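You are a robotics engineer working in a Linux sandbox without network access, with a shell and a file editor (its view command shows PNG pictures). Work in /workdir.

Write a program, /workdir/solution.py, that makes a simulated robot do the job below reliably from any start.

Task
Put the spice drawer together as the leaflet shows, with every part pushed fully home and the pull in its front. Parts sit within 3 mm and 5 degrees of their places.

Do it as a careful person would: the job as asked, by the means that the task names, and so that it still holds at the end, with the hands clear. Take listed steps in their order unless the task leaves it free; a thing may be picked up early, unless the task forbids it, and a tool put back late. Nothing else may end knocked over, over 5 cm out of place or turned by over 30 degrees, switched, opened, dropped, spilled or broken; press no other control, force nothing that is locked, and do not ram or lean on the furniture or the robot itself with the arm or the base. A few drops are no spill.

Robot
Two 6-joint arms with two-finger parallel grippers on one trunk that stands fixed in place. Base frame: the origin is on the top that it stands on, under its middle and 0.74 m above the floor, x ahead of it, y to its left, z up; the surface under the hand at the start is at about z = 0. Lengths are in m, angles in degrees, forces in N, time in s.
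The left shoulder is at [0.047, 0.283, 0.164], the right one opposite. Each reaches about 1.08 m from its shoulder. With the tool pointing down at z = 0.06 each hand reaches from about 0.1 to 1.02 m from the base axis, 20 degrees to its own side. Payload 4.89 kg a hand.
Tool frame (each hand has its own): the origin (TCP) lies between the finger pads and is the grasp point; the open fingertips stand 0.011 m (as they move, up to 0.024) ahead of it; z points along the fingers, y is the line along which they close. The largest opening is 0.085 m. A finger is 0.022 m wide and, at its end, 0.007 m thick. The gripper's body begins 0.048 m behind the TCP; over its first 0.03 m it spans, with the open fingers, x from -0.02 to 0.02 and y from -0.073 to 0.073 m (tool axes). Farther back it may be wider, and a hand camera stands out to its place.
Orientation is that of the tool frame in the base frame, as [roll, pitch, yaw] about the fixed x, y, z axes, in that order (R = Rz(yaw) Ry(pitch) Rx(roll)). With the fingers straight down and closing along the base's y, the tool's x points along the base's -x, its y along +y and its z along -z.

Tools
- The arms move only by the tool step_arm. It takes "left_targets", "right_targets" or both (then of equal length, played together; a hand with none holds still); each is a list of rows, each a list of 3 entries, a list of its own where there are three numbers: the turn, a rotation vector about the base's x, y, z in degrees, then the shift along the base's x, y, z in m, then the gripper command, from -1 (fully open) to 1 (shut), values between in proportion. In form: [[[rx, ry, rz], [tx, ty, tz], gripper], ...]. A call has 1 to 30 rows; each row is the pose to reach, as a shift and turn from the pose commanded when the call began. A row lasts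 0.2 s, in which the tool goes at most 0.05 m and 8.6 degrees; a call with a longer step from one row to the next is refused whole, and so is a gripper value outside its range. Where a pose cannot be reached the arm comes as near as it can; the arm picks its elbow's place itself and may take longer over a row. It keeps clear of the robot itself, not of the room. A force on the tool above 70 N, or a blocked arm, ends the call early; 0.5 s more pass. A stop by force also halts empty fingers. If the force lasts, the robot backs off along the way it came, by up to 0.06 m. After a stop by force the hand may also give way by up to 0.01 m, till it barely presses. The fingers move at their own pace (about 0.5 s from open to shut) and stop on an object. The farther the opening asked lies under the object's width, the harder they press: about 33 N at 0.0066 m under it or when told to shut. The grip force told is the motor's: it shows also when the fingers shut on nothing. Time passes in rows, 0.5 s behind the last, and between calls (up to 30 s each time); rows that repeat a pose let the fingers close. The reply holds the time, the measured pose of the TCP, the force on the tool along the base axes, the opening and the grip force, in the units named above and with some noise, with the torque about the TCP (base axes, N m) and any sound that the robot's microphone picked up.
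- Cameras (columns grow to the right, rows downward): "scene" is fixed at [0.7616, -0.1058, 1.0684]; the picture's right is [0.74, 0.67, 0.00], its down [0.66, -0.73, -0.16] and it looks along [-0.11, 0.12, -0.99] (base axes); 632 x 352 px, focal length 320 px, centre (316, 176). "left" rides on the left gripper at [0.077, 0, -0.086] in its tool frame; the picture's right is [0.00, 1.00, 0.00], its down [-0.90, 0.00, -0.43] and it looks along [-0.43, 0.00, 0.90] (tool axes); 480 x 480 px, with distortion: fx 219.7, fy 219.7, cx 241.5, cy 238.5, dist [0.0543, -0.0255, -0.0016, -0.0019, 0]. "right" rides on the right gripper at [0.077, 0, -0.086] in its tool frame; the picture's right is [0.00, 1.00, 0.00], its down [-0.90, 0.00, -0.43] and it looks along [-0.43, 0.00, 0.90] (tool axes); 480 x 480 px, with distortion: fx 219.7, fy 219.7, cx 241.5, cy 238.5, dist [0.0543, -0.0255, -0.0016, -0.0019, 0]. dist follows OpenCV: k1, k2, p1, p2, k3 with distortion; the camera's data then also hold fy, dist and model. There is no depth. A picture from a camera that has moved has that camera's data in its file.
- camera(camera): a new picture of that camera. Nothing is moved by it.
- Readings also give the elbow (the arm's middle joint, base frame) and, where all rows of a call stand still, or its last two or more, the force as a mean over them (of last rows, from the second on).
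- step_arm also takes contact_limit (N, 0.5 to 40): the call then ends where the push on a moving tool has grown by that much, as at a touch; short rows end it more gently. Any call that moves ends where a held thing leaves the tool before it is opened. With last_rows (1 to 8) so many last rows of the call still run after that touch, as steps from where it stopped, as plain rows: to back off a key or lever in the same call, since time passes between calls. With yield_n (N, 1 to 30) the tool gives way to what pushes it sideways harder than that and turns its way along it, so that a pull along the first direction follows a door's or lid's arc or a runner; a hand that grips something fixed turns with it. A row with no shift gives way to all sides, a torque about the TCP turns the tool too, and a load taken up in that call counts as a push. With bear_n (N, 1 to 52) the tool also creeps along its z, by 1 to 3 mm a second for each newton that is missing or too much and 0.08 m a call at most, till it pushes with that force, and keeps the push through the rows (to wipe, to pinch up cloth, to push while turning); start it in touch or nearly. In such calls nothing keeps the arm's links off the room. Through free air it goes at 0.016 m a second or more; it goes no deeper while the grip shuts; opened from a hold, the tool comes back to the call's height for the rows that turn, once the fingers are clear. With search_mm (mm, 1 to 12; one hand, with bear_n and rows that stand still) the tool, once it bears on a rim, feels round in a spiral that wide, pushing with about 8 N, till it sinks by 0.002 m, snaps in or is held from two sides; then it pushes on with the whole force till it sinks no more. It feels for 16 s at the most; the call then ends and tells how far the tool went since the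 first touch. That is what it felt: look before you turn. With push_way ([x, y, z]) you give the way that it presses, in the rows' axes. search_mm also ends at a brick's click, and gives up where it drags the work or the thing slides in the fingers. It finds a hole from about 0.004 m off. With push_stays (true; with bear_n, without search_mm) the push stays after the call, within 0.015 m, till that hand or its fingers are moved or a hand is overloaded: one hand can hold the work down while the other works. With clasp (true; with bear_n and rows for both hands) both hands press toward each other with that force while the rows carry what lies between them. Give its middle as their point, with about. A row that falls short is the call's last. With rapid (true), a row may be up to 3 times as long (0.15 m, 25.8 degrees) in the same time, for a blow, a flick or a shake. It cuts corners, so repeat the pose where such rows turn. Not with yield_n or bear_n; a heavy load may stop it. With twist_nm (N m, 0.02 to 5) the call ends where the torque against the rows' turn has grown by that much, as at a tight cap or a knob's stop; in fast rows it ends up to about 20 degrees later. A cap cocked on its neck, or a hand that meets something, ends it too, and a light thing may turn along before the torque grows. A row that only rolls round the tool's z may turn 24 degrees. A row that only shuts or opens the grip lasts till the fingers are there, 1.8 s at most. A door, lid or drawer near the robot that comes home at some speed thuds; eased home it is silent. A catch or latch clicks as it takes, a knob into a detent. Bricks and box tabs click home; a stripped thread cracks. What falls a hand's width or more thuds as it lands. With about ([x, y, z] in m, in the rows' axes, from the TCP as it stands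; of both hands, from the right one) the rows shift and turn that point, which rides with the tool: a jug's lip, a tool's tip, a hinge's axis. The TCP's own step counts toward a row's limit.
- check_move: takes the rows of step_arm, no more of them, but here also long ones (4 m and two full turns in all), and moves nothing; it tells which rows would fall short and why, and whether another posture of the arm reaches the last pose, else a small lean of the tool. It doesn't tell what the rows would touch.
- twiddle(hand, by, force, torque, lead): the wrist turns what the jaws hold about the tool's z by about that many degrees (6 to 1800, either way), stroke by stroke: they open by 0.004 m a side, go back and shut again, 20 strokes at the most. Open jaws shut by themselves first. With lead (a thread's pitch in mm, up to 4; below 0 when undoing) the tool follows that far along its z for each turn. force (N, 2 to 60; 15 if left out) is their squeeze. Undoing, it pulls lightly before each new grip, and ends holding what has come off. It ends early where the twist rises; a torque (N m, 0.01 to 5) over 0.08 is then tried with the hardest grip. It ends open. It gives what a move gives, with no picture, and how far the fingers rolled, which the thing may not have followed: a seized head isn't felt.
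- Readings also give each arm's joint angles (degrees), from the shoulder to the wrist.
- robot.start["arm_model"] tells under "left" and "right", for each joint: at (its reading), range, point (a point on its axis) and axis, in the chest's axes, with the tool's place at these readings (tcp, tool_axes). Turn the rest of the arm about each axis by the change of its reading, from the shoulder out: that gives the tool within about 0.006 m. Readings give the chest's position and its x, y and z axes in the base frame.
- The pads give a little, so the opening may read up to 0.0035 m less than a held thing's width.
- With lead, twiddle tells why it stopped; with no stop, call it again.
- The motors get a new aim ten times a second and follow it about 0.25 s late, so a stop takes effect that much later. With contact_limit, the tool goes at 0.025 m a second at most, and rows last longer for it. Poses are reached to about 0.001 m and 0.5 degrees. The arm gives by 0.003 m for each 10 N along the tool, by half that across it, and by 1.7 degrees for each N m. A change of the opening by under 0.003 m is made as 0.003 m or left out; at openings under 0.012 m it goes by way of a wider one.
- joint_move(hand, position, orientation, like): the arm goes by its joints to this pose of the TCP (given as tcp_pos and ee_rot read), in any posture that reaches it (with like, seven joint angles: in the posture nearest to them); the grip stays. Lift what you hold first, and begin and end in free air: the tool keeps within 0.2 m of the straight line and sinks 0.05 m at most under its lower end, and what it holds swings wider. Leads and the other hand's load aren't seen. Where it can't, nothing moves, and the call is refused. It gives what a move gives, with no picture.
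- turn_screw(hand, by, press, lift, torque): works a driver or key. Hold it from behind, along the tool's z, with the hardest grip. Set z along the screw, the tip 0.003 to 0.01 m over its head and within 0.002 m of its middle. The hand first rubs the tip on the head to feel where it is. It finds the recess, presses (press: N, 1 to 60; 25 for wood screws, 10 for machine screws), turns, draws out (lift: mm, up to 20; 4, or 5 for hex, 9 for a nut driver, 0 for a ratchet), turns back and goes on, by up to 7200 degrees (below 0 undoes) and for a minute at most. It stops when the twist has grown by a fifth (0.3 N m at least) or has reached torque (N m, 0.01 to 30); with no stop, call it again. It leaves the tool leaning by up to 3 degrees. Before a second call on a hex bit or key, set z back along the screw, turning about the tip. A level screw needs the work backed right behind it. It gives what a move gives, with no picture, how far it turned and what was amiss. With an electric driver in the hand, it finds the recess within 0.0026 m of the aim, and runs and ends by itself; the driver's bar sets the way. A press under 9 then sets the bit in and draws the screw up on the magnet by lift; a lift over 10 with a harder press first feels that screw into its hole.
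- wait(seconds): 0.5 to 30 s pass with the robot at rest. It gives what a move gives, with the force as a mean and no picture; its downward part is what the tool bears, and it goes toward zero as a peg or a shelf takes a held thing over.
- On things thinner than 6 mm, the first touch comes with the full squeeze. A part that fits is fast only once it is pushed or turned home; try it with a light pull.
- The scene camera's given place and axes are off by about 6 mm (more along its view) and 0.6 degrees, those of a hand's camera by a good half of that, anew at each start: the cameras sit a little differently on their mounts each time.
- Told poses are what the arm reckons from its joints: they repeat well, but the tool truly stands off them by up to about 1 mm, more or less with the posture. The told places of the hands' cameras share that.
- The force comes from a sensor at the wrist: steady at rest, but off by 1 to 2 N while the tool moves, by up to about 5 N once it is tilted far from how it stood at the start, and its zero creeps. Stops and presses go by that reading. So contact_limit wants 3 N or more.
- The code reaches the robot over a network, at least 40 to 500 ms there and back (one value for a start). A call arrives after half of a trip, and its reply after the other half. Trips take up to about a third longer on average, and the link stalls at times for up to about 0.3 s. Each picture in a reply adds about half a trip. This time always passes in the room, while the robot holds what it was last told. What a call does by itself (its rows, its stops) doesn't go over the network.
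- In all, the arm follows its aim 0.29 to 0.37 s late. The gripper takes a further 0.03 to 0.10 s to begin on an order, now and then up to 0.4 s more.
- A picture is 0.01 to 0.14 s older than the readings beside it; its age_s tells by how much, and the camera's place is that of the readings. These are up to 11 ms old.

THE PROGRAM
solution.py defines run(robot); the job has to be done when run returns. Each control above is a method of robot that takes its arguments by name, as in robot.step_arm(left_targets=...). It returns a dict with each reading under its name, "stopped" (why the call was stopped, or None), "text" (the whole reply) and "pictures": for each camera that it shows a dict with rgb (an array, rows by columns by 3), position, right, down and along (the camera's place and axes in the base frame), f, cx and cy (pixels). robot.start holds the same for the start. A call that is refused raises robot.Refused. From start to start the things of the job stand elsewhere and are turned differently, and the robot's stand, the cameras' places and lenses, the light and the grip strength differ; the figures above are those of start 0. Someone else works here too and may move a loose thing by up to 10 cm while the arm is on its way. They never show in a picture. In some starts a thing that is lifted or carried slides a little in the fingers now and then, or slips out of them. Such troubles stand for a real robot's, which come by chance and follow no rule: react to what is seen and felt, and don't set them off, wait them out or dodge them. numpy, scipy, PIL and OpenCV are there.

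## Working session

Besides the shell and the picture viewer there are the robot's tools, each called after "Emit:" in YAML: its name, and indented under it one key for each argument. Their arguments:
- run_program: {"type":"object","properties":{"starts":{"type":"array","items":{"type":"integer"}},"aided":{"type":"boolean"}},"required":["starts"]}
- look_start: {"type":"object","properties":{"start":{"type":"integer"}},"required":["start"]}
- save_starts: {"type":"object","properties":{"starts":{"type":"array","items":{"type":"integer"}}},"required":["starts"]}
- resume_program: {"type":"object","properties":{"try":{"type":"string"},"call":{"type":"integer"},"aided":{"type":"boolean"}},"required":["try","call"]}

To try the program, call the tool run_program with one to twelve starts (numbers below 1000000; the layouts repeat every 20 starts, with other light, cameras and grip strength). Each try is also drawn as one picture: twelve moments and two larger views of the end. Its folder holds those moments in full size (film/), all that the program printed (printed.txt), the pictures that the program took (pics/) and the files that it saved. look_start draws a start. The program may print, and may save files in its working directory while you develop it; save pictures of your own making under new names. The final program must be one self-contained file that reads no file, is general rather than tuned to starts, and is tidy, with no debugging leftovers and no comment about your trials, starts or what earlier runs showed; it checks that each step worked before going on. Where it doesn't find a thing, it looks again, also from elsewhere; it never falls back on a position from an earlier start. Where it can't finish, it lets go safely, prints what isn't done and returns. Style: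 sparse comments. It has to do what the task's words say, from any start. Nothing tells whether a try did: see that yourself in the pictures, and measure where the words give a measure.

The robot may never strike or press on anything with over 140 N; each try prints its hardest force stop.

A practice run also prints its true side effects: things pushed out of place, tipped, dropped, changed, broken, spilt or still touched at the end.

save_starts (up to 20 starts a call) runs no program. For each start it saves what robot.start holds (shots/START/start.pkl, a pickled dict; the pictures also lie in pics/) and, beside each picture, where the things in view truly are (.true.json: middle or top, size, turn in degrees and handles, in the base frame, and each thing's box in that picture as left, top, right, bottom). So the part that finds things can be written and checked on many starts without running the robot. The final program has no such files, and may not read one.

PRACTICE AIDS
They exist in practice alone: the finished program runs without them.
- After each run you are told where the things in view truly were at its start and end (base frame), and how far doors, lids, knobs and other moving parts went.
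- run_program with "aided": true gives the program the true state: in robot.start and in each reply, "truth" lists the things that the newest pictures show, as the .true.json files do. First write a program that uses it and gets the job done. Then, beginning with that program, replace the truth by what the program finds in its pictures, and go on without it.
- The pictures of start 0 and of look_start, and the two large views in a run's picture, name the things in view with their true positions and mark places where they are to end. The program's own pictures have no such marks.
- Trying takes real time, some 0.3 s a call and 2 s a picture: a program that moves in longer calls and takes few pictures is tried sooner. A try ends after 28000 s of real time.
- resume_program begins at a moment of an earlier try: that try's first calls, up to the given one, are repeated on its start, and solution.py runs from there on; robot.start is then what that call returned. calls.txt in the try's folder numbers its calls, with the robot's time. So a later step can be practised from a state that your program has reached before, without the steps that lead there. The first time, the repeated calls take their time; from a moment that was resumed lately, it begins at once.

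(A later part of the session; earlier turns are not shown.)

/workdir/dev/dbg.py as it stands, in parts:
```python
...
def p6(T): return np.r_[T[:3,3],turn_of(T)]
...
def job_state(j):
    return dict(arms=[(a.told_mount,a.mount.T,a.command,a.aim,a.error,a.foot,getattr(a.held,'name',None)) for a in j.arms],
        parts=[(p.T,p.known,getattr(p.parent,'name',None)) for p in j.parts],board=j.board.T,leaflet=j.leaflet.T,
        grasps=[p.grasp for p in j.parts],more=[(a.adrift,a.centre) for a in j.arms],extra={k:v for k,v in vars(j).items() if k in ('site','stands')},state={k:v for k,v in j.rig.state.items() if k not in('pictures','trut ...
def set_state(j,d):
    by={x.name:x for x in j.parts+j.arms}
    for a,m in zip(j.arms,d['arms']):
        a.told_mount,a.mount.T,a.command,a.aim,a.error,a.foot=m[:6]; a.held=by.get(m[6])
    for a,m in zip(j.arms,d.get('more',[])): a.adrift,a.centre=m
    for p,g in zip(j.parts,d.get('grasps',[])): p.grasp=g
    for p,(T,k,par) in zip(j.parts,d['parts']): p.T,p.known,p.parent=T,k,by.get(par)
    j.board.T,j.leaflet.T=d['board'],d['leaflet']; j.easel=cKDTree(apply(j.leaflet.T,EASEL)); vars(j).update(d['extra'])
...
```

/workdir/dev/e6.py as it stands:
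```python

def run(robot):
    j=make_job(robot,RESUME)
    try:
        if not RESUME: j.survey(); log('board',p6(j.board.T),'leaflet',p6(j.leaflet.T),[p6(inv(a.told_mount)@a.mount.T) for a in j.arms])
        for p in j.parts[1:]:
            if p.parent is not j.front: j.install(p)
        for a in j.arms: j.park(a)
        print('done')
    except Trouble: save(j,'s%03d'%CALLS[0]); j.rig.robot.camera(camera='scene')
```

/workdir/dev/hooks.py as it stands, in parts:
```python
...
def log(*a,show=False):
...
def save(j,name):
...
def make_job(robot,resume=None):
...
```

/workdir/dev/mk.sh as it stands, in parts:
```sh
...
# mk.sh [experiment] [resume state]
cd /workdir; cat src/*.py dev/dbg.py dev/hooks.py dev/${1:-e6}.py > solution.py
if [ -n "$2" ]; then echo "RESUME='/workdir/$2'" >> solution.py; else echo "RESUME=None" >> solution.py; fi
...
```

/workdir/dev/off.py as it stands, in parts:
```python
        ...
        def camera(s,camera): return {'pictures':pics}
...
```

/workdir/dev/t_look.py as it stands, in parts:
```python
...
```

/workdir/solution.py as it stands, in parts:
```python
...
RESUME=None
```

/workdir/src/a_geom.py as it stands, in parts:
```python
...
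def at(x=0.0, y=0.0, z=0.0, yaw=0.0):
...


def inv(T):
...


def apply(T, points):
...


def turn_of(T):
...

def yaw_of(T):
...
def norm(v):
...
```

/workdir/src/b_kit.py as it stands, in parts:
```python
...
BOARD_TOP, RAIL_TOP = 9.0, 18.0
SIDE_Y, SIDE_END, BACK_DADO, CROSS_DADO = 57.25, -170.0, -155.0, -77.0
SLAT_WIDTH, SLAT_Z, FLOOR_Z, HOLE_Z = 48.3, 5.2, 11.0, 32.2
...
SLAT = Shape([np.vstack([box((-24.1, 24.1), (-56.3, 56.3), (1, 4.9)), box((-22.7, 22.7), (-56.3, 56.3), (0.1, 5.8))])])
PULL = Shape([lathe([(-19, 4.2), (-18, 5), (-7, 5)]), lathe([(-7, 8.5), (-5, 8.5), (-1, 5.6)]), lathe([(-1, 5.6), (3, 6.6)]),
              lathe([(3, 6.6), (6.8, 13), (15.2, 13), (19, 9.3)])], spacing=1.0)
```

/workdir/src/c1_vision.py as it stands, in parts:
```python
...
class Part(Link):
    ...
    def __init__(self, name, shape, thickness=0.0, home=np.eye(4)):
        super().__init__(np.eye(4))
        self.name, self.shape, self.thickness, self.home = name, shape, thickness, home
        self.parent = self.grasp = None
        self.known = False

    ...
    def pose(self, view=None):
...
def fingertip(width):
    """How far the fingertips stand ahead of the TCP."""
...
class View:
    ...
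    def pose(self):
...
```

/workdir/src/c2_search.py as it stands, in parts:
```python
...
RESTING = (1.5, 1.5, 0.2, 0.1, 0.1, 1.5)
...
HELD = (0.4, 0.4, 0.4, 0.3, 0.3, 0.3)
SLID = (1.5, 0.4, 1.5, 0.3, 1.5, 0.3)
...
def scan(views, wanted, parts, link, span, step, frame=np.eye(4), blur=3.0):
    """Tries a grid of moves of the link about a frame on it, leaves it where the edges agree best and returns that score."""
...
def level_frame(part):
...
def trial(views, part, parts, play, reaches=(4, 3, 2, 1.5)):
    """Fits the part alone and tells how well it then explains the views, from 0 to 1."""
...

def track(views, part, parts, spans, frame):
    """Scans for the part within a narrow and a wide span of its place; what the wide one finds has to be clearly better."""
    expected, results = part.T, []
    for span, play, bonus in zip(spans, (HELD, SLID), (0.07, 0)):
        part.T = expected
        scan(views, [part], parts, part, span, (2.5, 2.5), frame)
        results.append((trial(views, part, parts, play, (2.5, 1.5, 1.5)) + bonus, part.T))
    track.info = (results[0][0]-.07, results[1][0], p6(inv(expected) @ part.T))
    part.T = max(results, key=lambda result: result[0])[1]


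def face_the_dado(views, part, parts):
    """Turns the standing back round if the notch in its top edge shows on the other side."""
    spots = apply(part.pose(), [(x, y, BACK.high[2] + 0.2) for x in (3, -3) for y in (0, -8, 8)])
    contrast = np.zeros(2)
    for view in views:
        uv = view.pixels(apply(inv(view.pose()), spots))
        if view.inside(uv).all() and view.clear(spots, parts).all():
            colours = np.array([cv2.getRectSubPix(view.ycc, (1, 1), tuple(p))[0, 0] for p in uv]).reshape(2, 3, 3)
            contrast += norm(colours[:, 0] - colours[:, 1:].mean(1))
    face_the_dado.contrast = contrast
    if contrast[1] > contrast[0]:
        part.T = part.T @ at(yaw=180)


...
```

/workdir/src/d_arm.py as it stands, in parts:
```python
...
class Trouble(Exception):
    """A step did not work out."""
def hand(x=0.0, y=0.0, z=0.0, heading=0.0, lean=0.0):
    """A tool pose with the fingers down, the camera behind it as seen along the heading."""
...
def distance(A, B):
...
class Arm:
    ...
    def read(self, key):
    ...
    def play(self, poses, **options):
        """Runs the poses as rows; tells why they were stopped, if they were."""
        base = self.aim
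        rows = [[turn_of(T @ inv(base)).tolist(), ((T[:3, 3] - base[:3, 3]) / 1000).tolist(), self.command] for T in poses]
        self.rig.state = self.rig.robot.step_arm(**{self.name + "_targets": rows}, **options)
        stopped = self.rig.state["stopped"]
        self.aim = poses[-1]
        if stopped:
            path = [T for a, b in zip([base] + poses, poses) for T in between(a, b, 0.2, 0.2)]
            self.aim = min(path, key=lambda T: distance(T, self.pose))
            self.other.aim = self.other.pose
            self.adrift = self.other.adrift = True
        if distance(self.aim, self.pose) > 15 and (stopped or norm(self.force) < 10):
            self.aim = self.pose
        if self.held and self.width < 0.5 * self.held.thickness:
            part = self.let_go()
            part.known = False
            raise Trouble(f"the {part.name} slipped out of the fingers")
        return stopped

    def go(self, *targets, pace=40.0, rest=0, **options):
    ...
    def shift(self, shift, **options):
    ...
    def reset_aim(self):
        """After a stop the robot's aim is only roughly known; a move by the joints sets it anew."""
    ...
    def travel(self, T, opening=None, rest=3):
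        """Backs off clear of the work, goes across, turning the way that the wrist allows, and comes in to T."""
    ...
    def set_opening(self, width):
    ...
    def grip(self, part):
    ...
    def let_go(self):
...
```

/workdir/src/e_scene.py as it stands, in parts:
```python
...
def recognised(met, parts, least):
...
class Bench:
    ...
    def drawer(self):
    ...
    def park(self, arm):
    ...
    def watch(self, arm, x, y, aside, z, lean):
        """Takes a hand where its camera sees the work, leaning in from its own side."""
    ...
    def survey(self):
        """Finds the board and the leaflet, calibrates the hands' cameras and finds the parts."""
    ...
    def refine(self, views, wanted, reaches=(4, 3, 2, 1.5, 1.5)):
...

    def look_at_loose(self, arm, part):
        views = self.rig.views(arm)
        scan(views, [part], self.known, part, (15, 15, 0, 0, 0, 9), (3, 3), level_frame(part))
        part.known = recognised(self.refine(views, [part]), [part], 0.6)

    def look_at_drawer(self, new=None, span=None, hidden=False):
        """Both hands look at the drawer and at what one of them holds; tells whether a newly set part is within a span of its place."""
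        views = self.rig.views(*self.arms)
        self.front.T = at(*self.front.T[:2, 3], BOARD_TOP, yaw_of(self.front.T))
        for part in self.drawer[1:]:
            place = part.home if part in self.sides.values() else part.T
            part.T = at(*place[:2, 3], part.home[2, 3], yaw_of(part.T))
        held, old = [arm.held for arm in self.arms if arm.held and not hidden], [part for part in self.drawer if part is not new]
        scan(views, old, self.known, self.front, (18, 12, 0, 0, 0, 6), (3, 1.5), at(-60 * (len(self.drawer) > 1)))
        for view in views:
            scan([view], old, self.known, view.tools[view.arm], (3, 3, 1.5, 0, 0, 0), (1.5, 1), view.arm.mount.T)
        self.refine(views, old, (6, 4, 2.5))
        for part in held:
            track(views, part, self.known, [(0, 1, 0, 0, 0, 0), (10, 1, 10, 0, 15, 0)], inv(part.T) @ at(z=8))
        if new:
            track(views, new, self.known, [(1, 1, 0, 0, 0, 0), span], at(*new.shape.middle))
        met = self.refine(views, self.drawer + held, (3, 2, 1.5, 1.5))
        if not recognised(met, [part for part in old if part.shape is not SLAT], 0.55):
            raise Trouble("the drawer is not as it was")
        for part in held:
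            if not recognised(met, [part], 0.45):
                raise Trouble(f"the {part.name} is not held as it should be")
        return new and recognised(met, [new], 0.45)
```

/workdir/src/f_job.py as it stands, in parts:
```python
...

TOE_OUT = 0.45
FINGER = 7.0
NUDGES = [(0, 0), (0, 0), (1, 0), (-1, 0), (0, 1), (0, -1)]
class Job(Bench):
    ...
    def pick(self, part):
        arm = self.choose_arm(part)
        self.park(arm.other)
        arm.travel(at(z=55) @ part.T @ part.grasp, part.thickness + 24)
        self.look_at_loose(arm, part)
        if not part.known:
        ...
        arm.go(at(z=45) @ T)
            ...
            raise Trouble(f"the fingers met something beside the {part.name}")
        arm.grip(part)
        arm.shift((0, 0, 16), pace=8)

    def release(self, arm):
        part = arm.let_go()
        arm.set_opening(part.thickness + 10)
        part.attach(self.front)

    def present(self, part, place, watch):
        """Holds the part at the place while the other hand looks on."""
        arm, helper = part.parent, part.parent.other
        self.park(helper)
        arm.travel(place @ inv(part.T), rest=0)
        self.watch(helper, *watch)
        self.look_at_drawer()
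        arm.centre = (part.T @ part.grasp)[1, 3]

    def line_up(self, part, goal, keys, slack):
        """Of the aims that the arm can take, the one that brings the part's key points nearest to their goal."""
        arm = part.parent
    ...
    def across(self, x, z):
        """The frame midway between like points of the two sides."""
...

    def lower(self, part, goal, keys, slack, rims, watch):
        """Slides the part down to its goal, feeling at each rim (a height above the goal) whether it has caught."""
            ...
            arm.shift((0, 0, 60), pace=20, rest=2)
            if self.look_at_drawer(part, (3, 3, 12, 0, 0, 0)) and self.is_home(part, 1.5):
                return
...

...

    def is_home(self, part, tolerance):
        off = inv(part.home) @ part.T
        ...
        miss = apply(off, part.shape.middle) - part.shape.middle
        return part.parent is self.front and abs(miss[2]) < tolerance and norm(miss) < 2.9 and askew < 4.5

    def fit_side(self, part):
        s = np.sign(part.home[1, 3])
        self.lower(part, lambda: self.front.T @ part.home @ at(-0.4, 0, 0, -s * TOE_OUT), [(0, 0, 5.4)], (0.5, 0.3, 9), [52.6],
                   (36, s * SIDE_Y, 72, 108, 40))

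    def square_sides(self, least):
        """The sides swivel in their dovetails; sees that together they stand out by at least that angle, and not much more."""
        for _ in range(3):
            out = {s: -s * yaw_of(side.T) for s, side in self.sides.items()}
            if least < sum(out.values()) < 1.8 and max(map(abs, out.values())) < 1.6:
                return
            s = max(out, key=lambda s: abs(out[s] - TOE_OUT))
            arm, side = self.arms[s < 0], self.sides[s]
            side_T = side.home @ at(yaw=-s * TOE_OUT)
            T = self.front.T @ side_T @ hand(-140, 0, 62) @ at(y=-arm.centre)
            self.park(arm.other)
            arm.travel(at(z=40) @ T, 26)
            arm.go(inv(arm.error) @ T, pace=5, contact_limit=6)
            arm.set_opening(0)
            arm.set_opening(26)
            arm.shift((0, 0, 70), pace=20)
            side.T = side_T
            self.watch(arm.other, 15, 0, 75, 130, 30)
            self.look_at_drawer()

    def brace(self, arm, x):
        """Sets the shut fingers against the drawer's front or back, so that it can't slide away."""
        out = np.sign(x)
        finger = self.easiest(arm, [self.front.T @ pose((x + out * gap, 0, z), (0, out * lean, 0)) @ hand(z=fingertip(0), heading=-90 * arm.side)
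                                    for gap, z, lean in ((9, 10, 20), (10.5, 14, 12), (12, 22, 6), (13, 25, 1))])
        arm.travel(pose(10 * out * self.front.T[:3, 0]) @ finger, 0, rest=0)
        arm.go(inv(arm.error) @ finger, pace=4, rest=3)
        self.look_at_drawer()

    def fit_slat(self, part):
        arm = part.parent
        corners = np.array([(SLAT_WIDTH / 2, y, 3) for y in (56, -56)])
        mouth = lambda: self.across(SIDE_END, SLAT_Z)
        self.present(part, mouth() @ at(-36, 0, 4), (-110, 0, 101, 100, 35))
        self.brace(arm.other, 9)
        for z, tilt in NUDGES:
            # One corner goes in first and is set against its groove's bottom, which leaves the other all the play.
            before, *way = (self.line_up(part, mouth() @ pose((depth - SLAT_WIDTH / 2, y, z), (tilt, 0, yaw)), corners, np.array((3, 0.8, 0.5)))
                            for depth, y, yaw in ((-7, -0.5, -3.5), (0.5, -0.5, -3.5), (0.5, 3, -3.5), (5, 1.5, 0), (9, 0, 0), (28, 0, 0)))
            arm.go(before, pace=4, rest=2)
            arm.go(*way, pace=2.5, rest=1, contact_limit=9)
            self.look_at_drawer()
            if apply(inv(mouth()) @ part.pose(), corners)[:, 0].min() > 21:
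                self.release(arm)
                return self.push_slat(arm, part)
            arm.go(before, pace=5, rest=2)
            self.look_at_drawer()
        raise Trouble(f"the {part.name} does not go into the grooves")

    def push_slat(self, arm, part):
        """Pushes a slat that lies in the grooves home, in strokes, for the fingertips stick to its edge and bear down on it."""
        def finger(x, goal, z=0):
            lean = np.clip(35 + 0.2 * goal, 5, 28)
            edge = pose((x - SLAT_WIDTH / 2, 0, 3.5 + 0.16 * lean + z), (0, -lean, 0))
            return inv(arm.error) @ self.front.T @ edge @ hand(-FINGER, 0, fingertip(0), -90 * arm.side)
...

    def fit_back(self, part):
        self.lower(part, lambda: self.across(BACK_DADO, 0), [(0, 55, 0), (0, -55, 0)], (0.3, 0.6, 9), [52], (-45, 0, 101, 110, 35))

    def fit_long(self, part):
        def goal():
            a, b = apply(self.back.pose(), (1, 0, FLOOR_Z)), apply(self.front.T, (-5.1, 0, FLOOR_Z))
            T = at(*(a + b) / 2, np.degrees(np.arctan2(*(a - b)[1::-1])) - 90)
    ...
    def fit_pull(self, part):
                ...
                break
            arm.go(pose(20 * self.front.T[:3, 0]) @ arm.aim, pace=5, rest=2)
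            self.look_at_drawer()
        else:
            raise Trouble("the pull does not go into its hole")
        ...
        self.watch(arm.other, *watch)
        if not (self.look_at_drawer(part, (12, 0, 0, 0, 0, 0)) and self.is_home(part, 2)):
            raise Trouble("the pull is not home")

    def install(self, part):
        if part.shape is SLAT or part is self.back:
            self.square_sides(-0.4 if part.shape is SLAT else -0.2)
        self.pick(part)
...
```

```bash
cd /workdir && python3 - <<'E'
s=open('src/d_arm.py').read()
s=s.replace('''        if distance(self.aim, self.pose) > 15 and (stopped or norm(self.force) < 10):
            self.aim = self.pose
''','''        if distance(self.aim, self.pose) > (2.2 if stopped else 15) and (stopped or norm(self.force) < 10):
            self.aim = self.pose
''')
open('src/d_arm.py','w').write(s)

s=open('src/c2_search.py').read()
a=s.index('def track('); b=s.index('def face_the_dado')
s=s[:a]+'''def track(views, part, parts, span, plays, frame, middle=np.eye(4)):
    """Fits the part where it is expected and where a scan about a frame on it leads; the latter has to be clearly better."""
    expected = part.T
    scan(views, [part], parts, part, (0, 1, 0, 0, 0, 0), (2.5, 2.5), frame)
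    near = trial(views, part, parts, plays[0], (2.5, 1.5, 1.5)), part.T
    part.T = expected @ frame @ middle @ inv(frame)
    scan(views, [part], parts, part, span, (2.5, 2.5), frame)
    wide = trial(views, part, parts, plays[1], (2.5, 1.5, 1.5)), part.T
    track.info = (near[0], wide[0], p6(inv(expected) @ part.T))
    part.T = wide[1] if wide[0] > near[0] + 0.07 else near[1]


'''+s[b:]
open('src/c2_search.py','w').write(s)

s=open('src/e_scene.py').read()
a=s.index('    def look_at_loose(')
s=s[:a]+'''    def look_at_loose(self, arm, part):
        views = self.rig.views(arm)
        track(views, part, self.known, (15, 15, 0, 0, 0, 10), (RESTING, RESTING), level_frame(part))
        part.known = recognised(self.refine(views, [part]), [part], 0.6)

    def track_held(self, views, part):
        track(views, part, self.known, (10, 1, 15, 0, 20, 0), (HELD, SLID), inv(part.T) @ at(z=8), at(z=10))

    def look_at_drawer(self, new=None, span=None, hidden=False):
        """Both hands look at the drawer and at what one of them holds; tells whether a newly set part is within a span of its place."""
        views = self.rig.views(*self.arms)
        self.front.T = at(*self.front.T[:2, 3], BOARD_TOP, yaw_of(self.front.T))
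        for part in self.drawer[1:]:
            place = part.home if part in self.sides.values() else part.T
            part.T = at(*place[:2, 3], part.home[2, 3], yaw_of(part.T))
        held, old = [arm.held for arm in self.arms if arm.held and not hidden], [part for part in self.drawer if part is not new]
        scan(views, old, self.known, self.front, (18, 12, 0, 0, 0, 6), (3, 1.5), at(-60 * (len(self.drawer) > 1)))
        for view in views:
            scan([view], old, self.known, view.tools[view.arm], (3, 3, 1.5, 0, 0, 0), (1.5, 1), view.arm.mount.T)
        self.refine(views, old, (6, 4, 2.5))
        for part in held:
            self.track_held(views, part)
        if new:
            track(views, new, self.known, span, (HELD, SLID), at(*new.shape.middle))
        met = self.refine(views, self.drawer + held, (3, 2, 1.5, 1.5))
        if not recognised(met, [part for part in old if part.shape is not SLAT], 0.55):
            raise Trouble("the drawer is not as it was")
        for part in held:
            slide = part.T @ part.grasp
            if not recognised(met, [part], 0.5) or abs(slide[0, 3]) > 6 or abs(slide[2, 3] - 2) > 6 or abs(turn_of(slide)[1]) > 7:
                raise Trouble(f"the {part.name} has slid in the fingers")
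        return new and recognised(met, [new], 0.45)
'''
open('src/e_scene.py','w').write(s)

s=open('src/f_job.py').read()
s=s.replace("TOE_OUT = 0.45\n","")
a=s.index('    def lower(self'); b=s.index('    def is_home(self')
s=s[:a]+'''    def spread(self, x):
        """How far each side stands out from its place, this far behind the front."""
        return {s: s * apply(side.T, (x, 0, 0))[1] - SIDE_Y for s, side in self.sides.items()}

    def back_off(self, arm, shift):
        arm.shift(shift, pace=8, rest=2)
        if arm.adrift:
            arm.reset_aim()
        self.look_at_drawer()

    def lower(self, part, goal, keys, slack, rims, watch):
        """Slides the part down, feeling at each rim (a height above its place) whether it has caught; the goal may depend on the rim."""
        def line(rim):
            T = self.line_up(part, goal(rim), np.array(keys), np.array(slack))
            T[2, 3] = (inv(arm.error) @ goal(rim) @ inv(part.T))[2, 3] + rim
            return T
        arm = part.parent
        self.present(part, goal(rims[0]) @ at(z=rims[0] + 32), watch)
        for attempt in range(5):
            below = [rim for rim in rims if line(rim)[2, 3] < arm.pose[2, 3] + 1]
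            if all(self.passes(arm, line(rim), rub=attempt > 0) for rim in below):
                if not arm.go(at(z=2) @ line(0), pace=5, rest=1, contact_limit=12):
                    break
            self.back_off(arm, (0, 0, 7))
        else:
            raise Trouble(f"the {part.name} does not go in")
        arm.go(at(z=-2.5) @ line(0), line(0), pace=1.5)
        self.release(arm)
        for _ in range(3):
            arm.shift((0, 0, 60), pace=20, rest=2)
            if self.look_at_drawer(part, (3, 3, 12, 0, 0, 0)) and self.is_home(part, 1.5):
                return
            top = at(z=part.shape.high[2] + fingertip(0) - part.grasp[2, 3]) @ part.grasp
            arm.set_opening(0)
            arm.go(inv(arm.error) @ self.front.T @ part.home @ at(z=-6) @ top, pace=5, contact_limit=15)
        raise Trouble(f"the {part.name} is not home")

    def passes(self, arm, T, rub):
        """Whether the tool gets down through this pose; a part that catches there may be rubbed over the rim till it sinks."""
        def free():
            return (arm.force - force)[2] < 2.2 and abs((arm.torque - torque) @ T[:3, 1]) < 0.12
        if arm.go(at(z=max(arm.aim[2, 3] - T[2, 3] - 8, 2)) @ T, at(z=2) @ T, pace=5, rest=3, contact_limit=5):
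            return False
        force, torque = arm.force, arm.torque
        if not arm.go(at(z=-3.5) @ T, pace=4, rest=3, contact_limit=5) and free():
            return True
        for x in (0, 1, -1) if rub and arm.pose[2, 3] < T[2, 3] + 1 else ():
            arm.go(*[pose(self.front.T[:3, :3] @ (x, y, -2.3)) @ T for y in (0, 2, -2, 0)], pace=1, rest=3)
            if free():
                return True
        return False

'''+s[b:]
s=s.replace('''        return part.parent is self.front and abs(miss[2]) < tolerance and norm(miss) < 2.9 and askew < 4.5
''','''        return abs(miss[2]) < 1.5 and norm(miss) < tolerance and askew < 4.5
''').replace("self.is_home(part, 1.5)","self.is_home(part, 7)").replace("self.is_home(part, 2))","self.is_home(part, 2.2))")
a=s.index('    def fit_side(self'); b=s.index('    def brace(self')
s=s[:a]+'''    def fit_side(self, part):
        # The side keeps its shoulder off the front till that is below the front's top.
        def goal(rim):
            return self.front.T @ part.home @ at(-2.2 if rim > 55 else -0.3, 0, 0, -0.3 * np.sign(part.home[1, 3]))
        self.lower(part, goal, [(0, 0, 5.4)], (0.5, 0.3, 9), [58, 52.6], (36, part.home[1, 3], 72, 108, 40))

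    def square_sides(self, least, most, each):
        """The sides swivel in their dovetails; pinches them straight till their spread at the back, summed and each, is within bounds."""
        for _ in range(6):
            out = self.spread(BACK_DADO)
            if least < sum(out.values()) < most and max(map(abs, out.values())) < each:
                return
            target = (least + most) / 4
            s = max(out, key=out.get)
            s = s if out[s] > target + 0.8 else -s
            arm, side = self.arms[s < 0], self.sides[s]
            place = side.home @ at(yaw=s * np.degrees(target / BACK_DADO))
            T = self.front.T @ place @ hand(-132, 0, 62) @ at(y=-arm.centre)
            self.park(arm.other)
            arm.travel(at(z=40) @ T, 30)
            self.look_at_drawer()
            T = inv(arm.error) @ self.front.T @ place @ hand(-132, 0, 62) @ at(y=-arm.centre)
            if not arm.go(at(z=25) @ T, T, pace=5, contact_limit=6):
                arm.set_opening(0)
                arm.set_opening(26)
                side.T = place
            arm.shift((0, 0, 60), pace=20)
            self.watch(arm.other, 15, 0, 75, 130, 30)
            self.look_at_drawer()
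        raise Trouble("the sides do not stand square")

'''+s[b:]
a=s.index('    def fit_slat(self'); b=s.index('    def push_slat(self')
s=s[:a]+'''    def fit_slat(self, part):
        def aim(depth, y=0, yaw=0, z=0, tilt=0):
            goal = self.across(SIDE_END, SLAT_Z) @ pose((depth - SLAT_WIDTH / 2, y, z), (tilt, 0, yaw))
            return self.line_up(part, goal, corners, np.array((3, 0.8, 0.4)))
        arm = part.parent
        corners = np.array([(SLAT_WIDTH / 2, y, 3) for y in (56.3, -56.3)])
        self.present(part, self.across(SIDE_END, SLAT_Z) @ at(-36, 0, 4), (-110, 0, 101, 100, 35))
        self.brace(arm.other, 9)
        for nudge in NUDGES:
            gap = sum(self.spread(SIDE_END).values()) / 2
            if gap > 2.4:
                break
            # One corner goes in first and then moves toward its groove's bottom, which leaves the other room.
            way = [(-7, gap + 0.2, -3.5), (0.5, gap + 0.2, -3.5), (0.5, 3 - gap, -3.5), (5, 1.5 - gap, 0), (9, 0, 0), (39, 0, 0)]
            arm.go(aim(*way[0], *nudge), pace=4, rest=2)
            arm.go(*(aim(*step, *nudge) for step in way[1:]), pace=2.5, rest=1, contact_limit=9)
            self.look_at_drawer()
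            ends = np.array([apply(inv(side.pose()) @ part.pose(), corner) * (1, s, 1) for (s, side), corner in zip(self.sides.items(), corners)])
            if ends[:, 0].min() > SIDE_END + 27 and ends[:, 1].min() > -3.6:
                self.release(arm)
                return self.push_slat(arm, part)
            self.back_off(arm, (SIDE_END - 6 - ends[:, 0].max()) * self.front.T[:3, 0])
        raise Trouble(f"the {part.name} does not go into the grooves")

'''+s[b:]
s=s.replace("self.lower(part, lambda: self.across(BACK_DADO, 0)","self.lower(part, lambda rim: self.across(BACK_DADO, 0)")
s=s.replace("        def goal():\n","        def goal(rim):\n")
s=s.replace('''            arm.go(pose(20 * self.front.T[:3, 0]) @ arm.aim, pace=5, rest=2)
            self.look_at_drawer()
''','''            self.back_off(arm, 20 * self.front.T[:3, 0])
''')
s=s.replace("self.square_sides(-0.4 if part.shape is SLAT else -0.2)","self.square_sides(-1.2 if part.shape is SLAT else -0.3, 3, 4.5)")
s=s.replace('''        arm.grip(part)
        arm.shift((0, 0, 16), pace=8)
''','''        arm.grip(part)
        part.source = T
        arm.shift((0, 0, 16), pace=8)

    def put_back(self, arm):
        """Takes what the hand holds out of the drawer and back to where it came from."""
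        part = arm.held
        if part.shape in (SLAT, PULL) and norm(part.middle - apply(self.front.T @ part.home, part.shape.middle)) < 170:
            edge = SIDE_END - 36 if part.shape is SLAT else 50
            arm.shift((edge - apply(inv(self.front.T), part.middle)[0]) * self.front.T[:3, 0], pace=5, contact_limit=20)
        arm.shift((0, 0, max(130 - arm.aim[2, 3], 0)), pace=15)
        self.park(arm.other)
        arm.travel(at(z=50) @ part.source, rest=0)
        arm.go(part.source, pace=4, rest=1, contact_limit=4)
        arm.let_go()
        part.T = arm.error @ part.source @ inv(part.grasp)
        for gap in (3.5, 12):
            arm.set_opening(part.thickness + gap)
''')
open('src/f_job.py','w').write(s)
s=open('src/c1_vision.py').read()
s=s.replace("self.parent = self.grasp = None","self.parent = self.grasp = self.source = None")
open('src/c1_vision.py','w').write(s)
s=open('dev/dbg.py').read()
s=s.replace("grasps=[p.grasp for p in j.parts],","grasps=[p.grasp for p in j.parts],sources=[p.source for p in j.parts],")
s=s.replace("    for p,(T,k,par)","    for p,g in zip(j.parts,d.get('sources',[])): p.source=g\n    for p,(T,k,par)")
open('dev/dbg.py','w').write(s)
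open('dev/e6.py','w').write('''
def run(robot):
    j=make_job(robot,RESUME)
    try:
        if not RESUME: j.survey(); log('board',p6(j.board.T),'leaflet',p6(j.leaflet.T),[p6(inv(a.told_mount)@a.mount.T) for a in j.arms])
        for p in j.parts[1:]:
            for k in range(3):
                try:
                    if p.parent is not j.front: j.install(p)
                    break
                except Trouble:
                    if not isinstance(p.parent,Arm): raise
                    j.put_back(p.parent)
        j.square_sides(-1.5,2.2,1.7)
        for a in j.arms: j.park(a)
        print('done',j.spread(BACK_DADO),[j.is_home(p,2.5) for p in j.parts[1:]])
    except Trouble: save(j,'s%03d'%CALLS[0]); j.rig.robot.camera(camera='scene')
''')
E
python3 dev/t_look.py 031_start48/v036:short 031_start47/v010 031_start47/v011 031_start46/v015 028_start4/v025; dev/mk.sh e6
```

```text
[ 10.14 290.13   8.97  -0.23   0.13 179.69]
031_start48/v036 0.2s short d 0.94/155
the right side has slid in the fingers
031_start47/v010 0.7s front 0.61/564 | right s 0.92/448
  hand [-1.16  1.01 15.8  -0.32 -7.1  -0.15] (np.float64(0.18529638599548287), np.float64(0.9127748658061627), array([  6.05,   1.36, -10.34,   0.02,  -7.15,  -0.04]))
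the right side has slid in the fingers
031_start47/v011 0.6s front 0.92/531 | right s 0.94/475
  hand [  1.84   0.89  12.47  -0.43 -29.86  -0.21] (np.float64(0.20199764626856379), np.float64(0.8968722770447287), array([  9.88,  -0.1 ,  18.69,  -0.09, -21.75,   0.07]))
031_start46/v015 0.6s front 0.90/510 | right s 0.96/377
  hand [ 1.83  0.53  0.73 -0.3  -5.86 -0.37] (np.float64(0.8696548131463266), np.float64(0.9024575690017079), array([ 0.91, -0.04,  1.21, -0.08, -1.3 ,  0.03]))
028_start4/v025 1.2s front 0.88/424 | right s 0.93/462 | left si 0.90/153 | first s 0.89/32 | second  0.82/2 | third s 0.86/24 | back 0.87/111 | long di 0.96/311 | short d 0.88/238
  hand [ 0.55  0.2  -0.4   0.15  0.13 -0.14] (np.float64(0.7703622969990397), np.float64(0.8050483328541188), array([-0.55,  0.89,  1.21,  0.49,  0.11,  0.08]))
```

Emit:
run_program:
  starts: [46,47,48,49,50,51,52,53,54,59]
  aided: true

```text
start 46: the program ran to its end; ended at 943 s after 512 calls; force stops 0; side effects: none; picture: runs/032_start46/film.png
truly, at the start (base frame, m): left drawer side middle [0.52, -0.137, 0.035], turned 135.0 degrees; right drawer side middle [0.294, 0.089, 0.035], turned 135.0 degrees; cedar bottom slat middle [0.573, -0.283, 0.021], turned 138.0 degrees; cedar bottom slat middle [0.633, -0.223, 0.021], turned 133.0 degrees; cedar bottom slat middle [0.693, -0.163, 0.021], turned 137.0 degrees; ash drawer back middle [0.145, 0.124, 0.035], turned 135.0 degrees; long cherry divider middle [0.18, 0.173, 0.027], turned 135.0 degrees; short cherry divider middle [0.23, 0.209, 0.027], turned 135.0 degrees; turned beech pull middle [0.317, 0.248, 0.022], turned 135.0 degrees; walnut drawer front middle [0.473, 0.042, 0.038], turned 135.0 degrees; spice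 drawer kit board middle [0.428, -0.004, 0.011], turned 135.0 degrees; spice drawer leaflet middle [0.207, -0.239, 0.133], turned 126.0 degrees
truly, at the end (base frame, m): left drawer side middle [0.461, -0.047, 0.035], turned 132.0 degrees; right drawer side middle [0.384, 0.039, 0.035], turned 132.0 degrees; cedar bottom slat middle [0.462, 0.031, 0.017], turned -47.0 degrees; cedar bottom slat middle [0.426, -0.001, 0.017], turned -48.0 degrees; cedar bottom slat middle [0.364, -0.057, 0.017], turned 132.0 degrees; ash drawer back middle [0.145, 0.123, 0.035], turned 135.0 degrees; long cherry divider middle [0.316, 0.087, 0.027], turned 168.0 degrees; short cherry divider middle [0.23, 0.209, 0.027], turned 135.0 degrees; turned beech pull middle [0.317, 0.248, 0.022], turned 139.0 degrees; spice drawer kit board middle [0.428, -0.004, 0.011], turned 135.0 degrees; walnut drawer front middle [0.488, 0.055, 0.038], turned 132.0 degrees; spice drawer leaflet middle [0.203, -0.243, 0.133], turned 126.0 degrees
 208   427 TROUBLE the drawer is not as it was
 276   529 TROUBLE the third slat does not go into the grooves
 364   688 TROUBLE the back does not go in
 410   761 TROUBLE the back does not go in
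 467   860 TROUBLE the back does not go in
 511   942 TROUBLE the long divider is not home

start 47: the program ran to its end; ended at 136 s after 53 calls; force stops 0; side effects: none; picture: runs/032_start47/film.png
truly, at the start (base frame, m): left drawer side middle [0.521, -0.115, 0.035], turned 90.0 degrees; right drawer side middle [0.521, 0.205, 0.035], turned 90.0 degrees; cedar bottom slat middle [0.455, -0.255, 0.021], turned 93.0 degrees; cedar bottom slat middle [0.54, -0.255, 0.021], turned 88.0 degrees; cedar bottom slat middle [0.625, -0.255, 0.021], turned 92.0 degrees; ash drawer back middle [0.44, 0.335, 0.035], turned 90.0 degrees; long cherry divider middle [0.5, 0.345, 0.027], turned 90.0 degrees; short cherry divider middle [0.56, 0.335, 0.027], turned 90.0 degrees; turned beech pull middle [0.649, 0.301, 0.022], turned 90.0 degrees; walnut drawer front middle [0.614, 0.045, 0.038], turned 90.0 degrees; spice drawer kit board middle [0.55, 0.045, 0.011], turned 90.0 degrees; spice drawer leaflet middle [0.235, 0.114, 0.133], turned 85.0 degrees
truly, at the end (base frame, m): left drawer side middle [0.522, -0.079, 0.035], turned 90.0 degrees; right drawer side middle [0.526, 0.102, 0.035], turned 90.0 degrees; cedar bottom slat middle [0.455, -0.255, 0.021], turned 93.0 degrees; cedar bottom slat middle [0.54, -0.255, 0.021], turned 88.0 degrees; cedar bottom slat middle [0.625, -0.255, 0.021], turned 92.0 degrees; ash drawer back middle [0.44, 0.335, 0.035], turned 90.0 degrees; long cherry divider middle [0.5, 0.345, 0.027], turned 90.0 degrees; short cherry divider middle [0.56, 0.335, 0.027], turned 90.0 degrees; turned beech pull middle [0.649, 0.301, 0.022], turned 91.0 degrees; walnut drawer front middle [0.614, 0.045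, 0.038], turned 90.0 degrees; spice drawer kit board middle [0.55, 0.045, 0.011], turned 90.0 degrees; spice drawer leaflet middle [0.235, 0.114, 0.133], turned 85.0 degrees
  52   135 TROUBLE the left side slipped out of the fingers

start 48: the program ran to its end; ended at 581 s after 248 calls; force stops 0; side effects: none; picture: runs/032_start48/film.png
truly, at the start (base frame, m): left drawer side middle [0.521, -0.115, 0.035], turned 90.0 degrees; right drawer side middle [0.521, 0.205, 0.035], turned 90.0 degrees; cedar bottom slat middle [0.455, -0.255, 0.021], turned 93.0 degrees; cedar bottom slat middle [0.54, -0.255, 0.021], turned 88.0 degrees; cedar bottom slat middle [0.625, -0.255, 0.021], turned 92.0 degrees; ash drawer back middle [0.44, 0.335, 0.035], turned 90.0 degrees; long cherry divider middle [0.5, 0.345, 0.027], turned 90.0 degrees; short cherry divider middle [0.56, 0.335, 0.027], turned 90.0 degrees; turned beech pull middle [0.649, 0.301, 0.022], turned 90.0 degrees; walnut drawer front middle [0.614, 0.045, 0.038], turned 90.0 degrees; spice drawer kit board middle [0.55, 0.045, 0.011], turned 90.0 degrees
truly, at the end (base frame, m): left drawer side middle [0.527, -0.012, 0.035], turned 91.0 degrees; right drawer side middle [0.526, 0.103, 0.035], turned 90.0 degrees; cedar bottom slat middle [0.533, 0.046, 0.017], turned 90.0 degrees; cedar bottom slat middle [0.581, 0.046, 0.017], turned 90.0 degrees; cedar bottom slat middle [0.485, 0.046, 0.017], turned 90.0 degrees; ash drawer back middle [0.456, 0.045, 0.035], turned 90.0 degrees; long cherry divider middle [0.533, 0.045, 0.038], turned 0.0 degrees; short cherry divider middle [0.533, 0.045, 0.038], turned -90.0 degrees; turned beech pull middle [0.632,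 0.046, 0.04], turned 91.0 degrees
done {1: np.float64(-0.3221264828203445), -1: np.float64(0.7867095246328404)} [np.True_, np.True_, np.True_, np.True_, np.True_, np.True_, np.True_, np.True_, np.True_]

start 49: the program ran to its end; ended at 542 s after 252 calls; force stops 0; side effects: none; picture: runs/032_start49/film.png
truly, at the start (base frame, m): left drawer side middle [0.521, -0.115, 0.035], turned 90.0 degrees; right drawer side middle [0.521, 0.205, 0.035], turned 90.0 degrees; cedar bottom slat middle [0.455, -0.255, 0.021], turned 93.0 degrees; cedar bottom slat middle [0.54, -0.255, 0.021], turned 88.0 degrees; cedar bottom slat middle [0.625, -0.255, 0.021], turned 92.0 degrees; ash drawer back middle [0.44, 0.335, 0.035], turned 90.0 degrees; long cherry divider middle [0.5, 0.345, 0.027], turned 90.0 degrees; short cherry divider middle [0.56, 0.335, 0.027], turned 90.0 degrees; turned beech pull middle [0.649, 0.301, 0.022], turned 90.0 degrees; walnut drawer front middle [0.614, 0.045, 0.038], turned 90.0 degrees; spice drawer kit board middle [0.55, 0.045, 0.011], turned 90.0 degrees
truly, at the end (base frame, m): left drawer side middle [0.528, -0.013, 0.035], turned 91.0 degrees; right drawer side middle [0.527, 0.102, 0.035], turned 90.0 degrees; cedar bottom slat middle [0.534, 0.045, 0.017], turned 90.0 degrees; cedar bottom slat middle [0.582, 0.045, 0.017], turned 90.0 degrees; cedar bottom slat middle [0.486, 0.045, 0.017], turned 90.0 degrees; ash drawer back middle [0.456, 0.043, 0.035], turned 90.0 degrees; long cherry divider middle [0.534, 0.044, 0.038], turned 1.0 degrees; short cherry divider middle [0.534, 0.044, 0.038], turned -90.0 degrees; turned beech pull middle [0.632, 0.045, 0.04], turned 91.0 degrees
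done {1: np.float64(0.0711621707467529), -1: np.float64(0.9565414945549406)} [np.True_, np.True_, np.True_, np.True_, np.True_, np.True_, np.True_, np.True_, np.True_]

start 50: the program ran to its end; ended at 536 s after 281 calls; force stops 0; side effects: none; picture: runs/032_start50/film.png
truly, at the start (base frame, m): left drawer side middle [0.521, -0.115, 0.035], turned 90.0 degrees; right drawer side middle [0.521, 0.205, 0.035], turned 90.0 degrees; cedar bottom slat middle [0.455, -0.255, 0.021], turned 93.0 degrees; cedar bottom slat middle [0.54, -0.255, 0.021], turned 88.0 degrees; cedar bottom slat middle [0.625, -0.255, 0.021], turned 92.0 degrees; ash drawer back middle [0.44, 0.335, 0.035], turned 90.0 degrees; long cherry divider middle [0.5, 0.345, 0.027], turned 90.0 degrees; short cherry divider middle [0.56, 0.335, 0.027], turned 90.0 degrees; turned beech pull middle [0.649, 0.301, 0.022], turned 90.0 degrees; walnut drawer front middle [0.614, 0.045, 0.038], turned 90.0 degrees; spice drawer kit board middle [0.55, 0.045, 0.011], turned 90.0 degrees; spice drawer leaflet middle [0.229, 0.118, 0.133], turned 98.0 degrees
truly, at the end (base frame, m): left drawer side middle [0.528, -0.015, 0.035], turned 92.0 degrees; right drawer side middle [0.524, 0.099, 0.035], turned 91.0 degrees; cedar bottom slat middle [0.485, 0.041, 0.017], turned 92.0 degrees; cedar bottom slat middle [0.581, 0.044, 0.017], turned 92.0 degrees; cedar bottom slat middle [0.533, 0.042, 0.017], turned 92.0 degrees; ash drawer back middle [0.455, 0.039, 0.035], turned 92.0 degrees; long cherry divider middle [0.533, 0.042, 0.038], turned 2.0 degrees; short cherry divider middle [0.533, 0.042, 0.038], turned -88.0 degrees; turned beech pull middle [0.631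, 0.045, 0.04], turned 94.0 degrees
done {1: np.float64(1.0924318199882421), -1: np.float64(-0.020393558283686275)} [np.True_, np.True_, np.True_, np.True_, np.True_, np.True_, np.True_, np.True_, np.True_]

start 51: the program ran to its end; ended at 523 s after 244 calls; force stops 0; side effects: none; picture: runs/032_start51/film.png
truly, at the start (base frame, m): left drawer side middle [0.521, -0.215, 0.035], turned 90.0 degrees; right drawer side middle [0.521, 0.105, 0.035], turned 90.0 degrees; cedar bottom slat middle [0.455, -0.355, 0.021], turned 93.0 degrees; cedar bottom slat middle [0.54, -0.355, 0.021], turned 88.0 degrees; cedar bottom slat middle [0.625, -0.355, 0.021], turned 92.0 degrees; ash drawer back middle [0.44, 0.235, 0.035], turned 90.0 degrees; long cherry divider middle [0.5, 0.245, 0.027], turned 90.0 degrees; short cherry divider middle [0.56, 0.235, 0.027], turned 90.0 degrees; turned beech pull middle [0.649, 0.201, 0.022], turned 90.0 degrees; walnut drawer front middle [0.614, -0.055, 0.038], turned 90.0 degrees; spice drawer kit board middle [0.55, -0.055, 0.011], turned 90.0 degrees; spice drawer leaflet middle [0.219, -0.03, 0.133], turned 84.0 degrees
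truly, at the end (base frame, m): left drawer side middle [0.528, -0.112, 0.035], turned 90.0 degrees; right drawer side middle [0.528, 0.003, 0.035], turned 90.0 degrees; cedar bottom slat middle [0.487, -0.054, 0.017], turned -90.0 degrees; cedar bottom slat middle [0.583, -0.054, 0.017], turned -90.0 degrees; cedar bottom slat middle [0.535, -0.054, 0.017], turned -90.0 degrees; ash drawer back middle [0.457, -0.055, 0.035], turned 90.0 degrees; long cherry divider middle [0.535, -0.055, 0.038], turned -180.0 degrees; short cherry divider middle [0.534, -0.055, 0.038], turned 90.0 degrees; turned beech pull middle [0.633, -0.054, 0.04], turned 91.0 degrees
done {1: np.float64(-0.7047255245959576), -1: np.float64(0.8485676267297109)} [np.True_, np.True_, np.True_, np.True_, np.True_, np.True_, np.True_, np.True_, np.True_]

start 52: the program ran to its end; ended at 590 s after 299 calls; force stops 0; side effects: none; picture: runs/032_start52/film.png
truly, at the start (base frame, m): left drawer side middle [0.471, -0.115, 0.035], turned 90.0 degrees; right drawer side middle [0.471, 0.205, 0.035], turned 90.0 degrees; cedar bottom slat middle [0.405, -0.255, 0.021], turned 93.0 degrees; cedar bottom slat middle [0.49, -0.255, 0.021], turned 88.0 degrees; cedar bottom slat middle [0.575, -0.255, 0.021], turned 92.0 degrees; ash drawer back middle [0.39, 0.335, 0.035], turned 90.0 degrees; long cherry divider middle [0.45, 0.345, 0.027], turned 90.0 degrees; short cherry divider middle [0.51, 0.335, 0.027], turned 90.0 degrees; turned beech pull middle [0.599, 0.301, 0.022], turned 90.0 degrees; walnut drawer front middle [0.564, 0.045, 0.038], turned 90.0 degrees; spice drawer leaflet middle [0.182, 0.109, 0.133], turned 96.0 degrees; spice drawer kit board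 middle [0.5, 0.045, 0.011], turned 90.0 degrees
truly, at the end (base frame, m): left drawer side middle [0.478, -0.014, 0.035], turned 92.0 degrees; right drawer side middle [0.478, 0.103, 0.035], turned 90.0 degrees; cedar bottom slat middle [0.436, 0.046, 0.017], turned 90.0 degrees; cedar bottom slat middle [0.533, 0.045, 0.017], turned 90.0 degrees; cedar bottom slat middle [0.484, 0.045, 0.017], turned 90.0 degrees; ash drawer back middle [0.407, 0.041, 0.035], turned 90.0 degrees; long cherry divider middle [0.485, 0.043, 0.038], turned 2.0 degrees; short cherry divider middle [0.485, 0.043, 0.038], turned 90.0 degrees; turned beech pull middle [0.583, 0.046, 0.04], turned 93.0 degrees; walnut drawer front middle [0.566, 0.046, 0.038], turned 90.0 degrees; spice drawer kit board middle [0.5, 0.045, 0.011], turned 90.0 degrees; spice drawer leaflet middle [0.197, 0.115, 0.133], turned 91.0 degrees
 298   588 TROUBLE the drawer is not as it was

start 53: the program ran to its end; ended at 544 s after 252 calls; force stops 0; side effects: none; picture: runs/032_start53/film.png
truly, at the start (base frame, m): left drawer side middle [0.521, -0.065, 0.035], turned 90.0 degrees; right drawer side middle [0.521, 0.255, 0.035], turned 90.0 degrees; cedar bottom slat middle [0.455, -0.205, 0.021], turned 93.0 degrees; cedar bottom slat middle [0.54, -0.205, 0.021], turned 88.0 degrees; cedar bottom slat middle [0.625, -0.205, 0.021], turned 92.0 degrees; ash drawer back middle [0.44, 0.385, 0.035], turned 90.0 degrees; long cherry divider middle [0.5, 0.395, 0.027], turned 90.0 degrees; short cherry divider middle [0.56, 0.385, 0.027], turned 90.0 degrees; turned beech pull middle [0.649, 0.351, 0.022], turned 90.0 degrees; walnut drawer front middle [0.614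, 0.095, 0.038], turned 90.0 degrees; spice drawer kit board middle [0.55, 0.095, 0.011], turned 90.0 degrees; spice drawer leaflet middle [0.215, 0.003, 0.133], turned 78.0 degrees
truly, at the end (base frame, m): left drawer side middle [0.533, 0.038, 0.035], turned 90.0 degrees; right drawer side middle [0.533, 0.153, 0.035], turned 90.0 degrees; cedar bottom slat middle [0.539, 0.095, 0.017], turned 90.0 degrees; cedar bottom slat middle [0.587, 0.095, 0.017], turned 90.0 degrees; cedar bottom slat middle [0.491, 0.095, 0.017], turned 90.0 degrees; ash drawer back middle [0.462, 0.095, 0.035], turned 90.0 degrees; long cherry divider middle [0.539, 0.095, 0.038], turned 0.0 degrees; short cherry divider middle [0.539, 0.096, 0.038], turned -90.0 degrees; turned beech pull middle [0.638, 0.096, 0.04], turned 90.0 degrees
done {1: np.float64(-0.21147286226240425), -1: np.float64(-0.09769962410217659)} [np.True_, np.True_, np.True_, np.True_, np.True_, np.True_, np.True_, np.True_, np.True_]

start 54: the program ran to its end; ended at 550 s after 259 calls; force stops 0; side effects: none; picture: runs/032_start54/film.png
truly, at the start (base frame, m): left drawer side middle [0.521, -0.115, 0.035], turned 90.0 degrees; right drawer side middle [0.521, 0.205, 0.035], turned 90.0 degrees; cedar bottom slat middle [0.455, -0.255, 0.021], turned 93.0 degrees; cedar bottom slat middle [0.54, -0.255, 0.021], turned 88.0 degrees; cedar bottom slat middle [0.625, -0.255, 0.021], turned 92.0 degrees; ash drawer back middle [0.44, 0.335, 0.035], turned 90.0 degrees; long cherry divider middle [0.5, 0.345, 0.027], turned 90.0 degrees; short cherry divider middle [0.56, 0.335, 0.027], turned 90.0 degrees; turned beech pull middle [0.649, 0.301, 0.022], turned 90.0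 degrees; walnut drawer front middle [0.614, 0.045, 0.038], turned 90.0 degrees; spice drawer kit board middle [0.55, 0.045, 0.011], turned 90.0 degrees; spice drawer leaflet middle [0.236, 0.02, 0.133], turned 85.0 degrees
truly, at the end (base frame, m): left drawer side middle [0.521, -0.011, 0.035], turned 89.0 degrees; right drawer side middle [0.523, 0.103, 0.035], turned 89.0 degrees; cedar bottom slat middle [0.529, 0.046, 0.017], turned 89.0 degrees; cedar bottom slat middle [0.577, 0.045, 0.017], turned 89.0 degrees; cedar bottom slat middle [0.481, 0.047, 0.017], turned 89.0 degrees; ash drawer back middle [0.451, 0.048, 0.035], turned 89.0 degrees; long cherry divider middle [0.529, 0.047, 0.038], turned -1.0 degrees; short cherry divider middle [0.529, 0.047, 0.038], turned -91.0 degrees; turned beech pull middle [0.627, 0.045, 0.04], turned 90.0 degrees
done {1: np.float64(-0.1904605027680475), -1: np.float64(0.7864672562778878)} [np.True_, np.True_, np.True_, np.True_, np.True_, np.False_, np.True_, np.True_, np.True_]

start 59: the program ran to its end; ended at 606 s after 293 calls; force stops 0; side effects: none; picture: runs/032_start59/film.png
truly, at the start (base frame, m): left drawer side middle [0.521, -0.265, 0.035], turned 90.0 degrees; right drawer side middle [0.521, 0.055, 0.035], turned 90.0 degrees; cedar bottom slat middle [0.455, -0.405, 0.021], turned 93.0 degrees; cedar bottom slat middle [0.54, -0.405, 0.021], turned 88.0 degrees; cedar bottom slat middle [0.625, -0.405, 0.021], turned 92.0 degrees; ash drawer back middle [0.44, 0.185, 0.035], turned 90.0 degrees; long cherry divider middle [0.5, 0.195, 0.027], turned 90.0 degrees; short cherry divider middle [0.56, 0.185, 0.027], turned 90.0 degrees; turned beech pull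 middle [0.649, 0.151, 0.022], turned 90.0 degrees; walnut drawer front middle [0.614, -0.105, 0.038], turned 90.0 degrees; spice drawer kit board middle [0.55, -0.105, 0.011], turned 90.0 degrees; spice drawer leaflet middle [0.204, -0.042, 0.133], turned 77.0 degrees
truly, at the end (base frame, m): left drawer side middle [0.522, -0.159, 0.035], turned 88.0 degrees; right drawer side middle [0.528, -0.044, 0.035], turned 88.0 degrees; cedar bottom slat middle [0.484, -0.1, 0.017], turned -93.0 degrees; cedar bottom slat middle [0.58, -0.104, 0.017], turned -93.0 degrees; cedar bottom slat middle [0.532, -0.102, 0.017], turned -93.0 degrees; ash drawer back middle [0.454, -0.099, 0.035], turned 87.0 degrees; long cherry divider middle [0.532, -0.102, 0.038], turned 178.0 degrees; short cherry divider middle [0.532, -0.102, 0.038], turned 87.0 degrees; turned beech pull middle [0.63, -0.106, 0.04], turned 88.0 degrees
done {1: np.float64(-1.5673336522506034), -1: np.float64(1.5605233178765587)} [np.True_, np.True_, np.True_, np.True_, np.True_, np.True_, np.True_, np.True_, np.True_]
```

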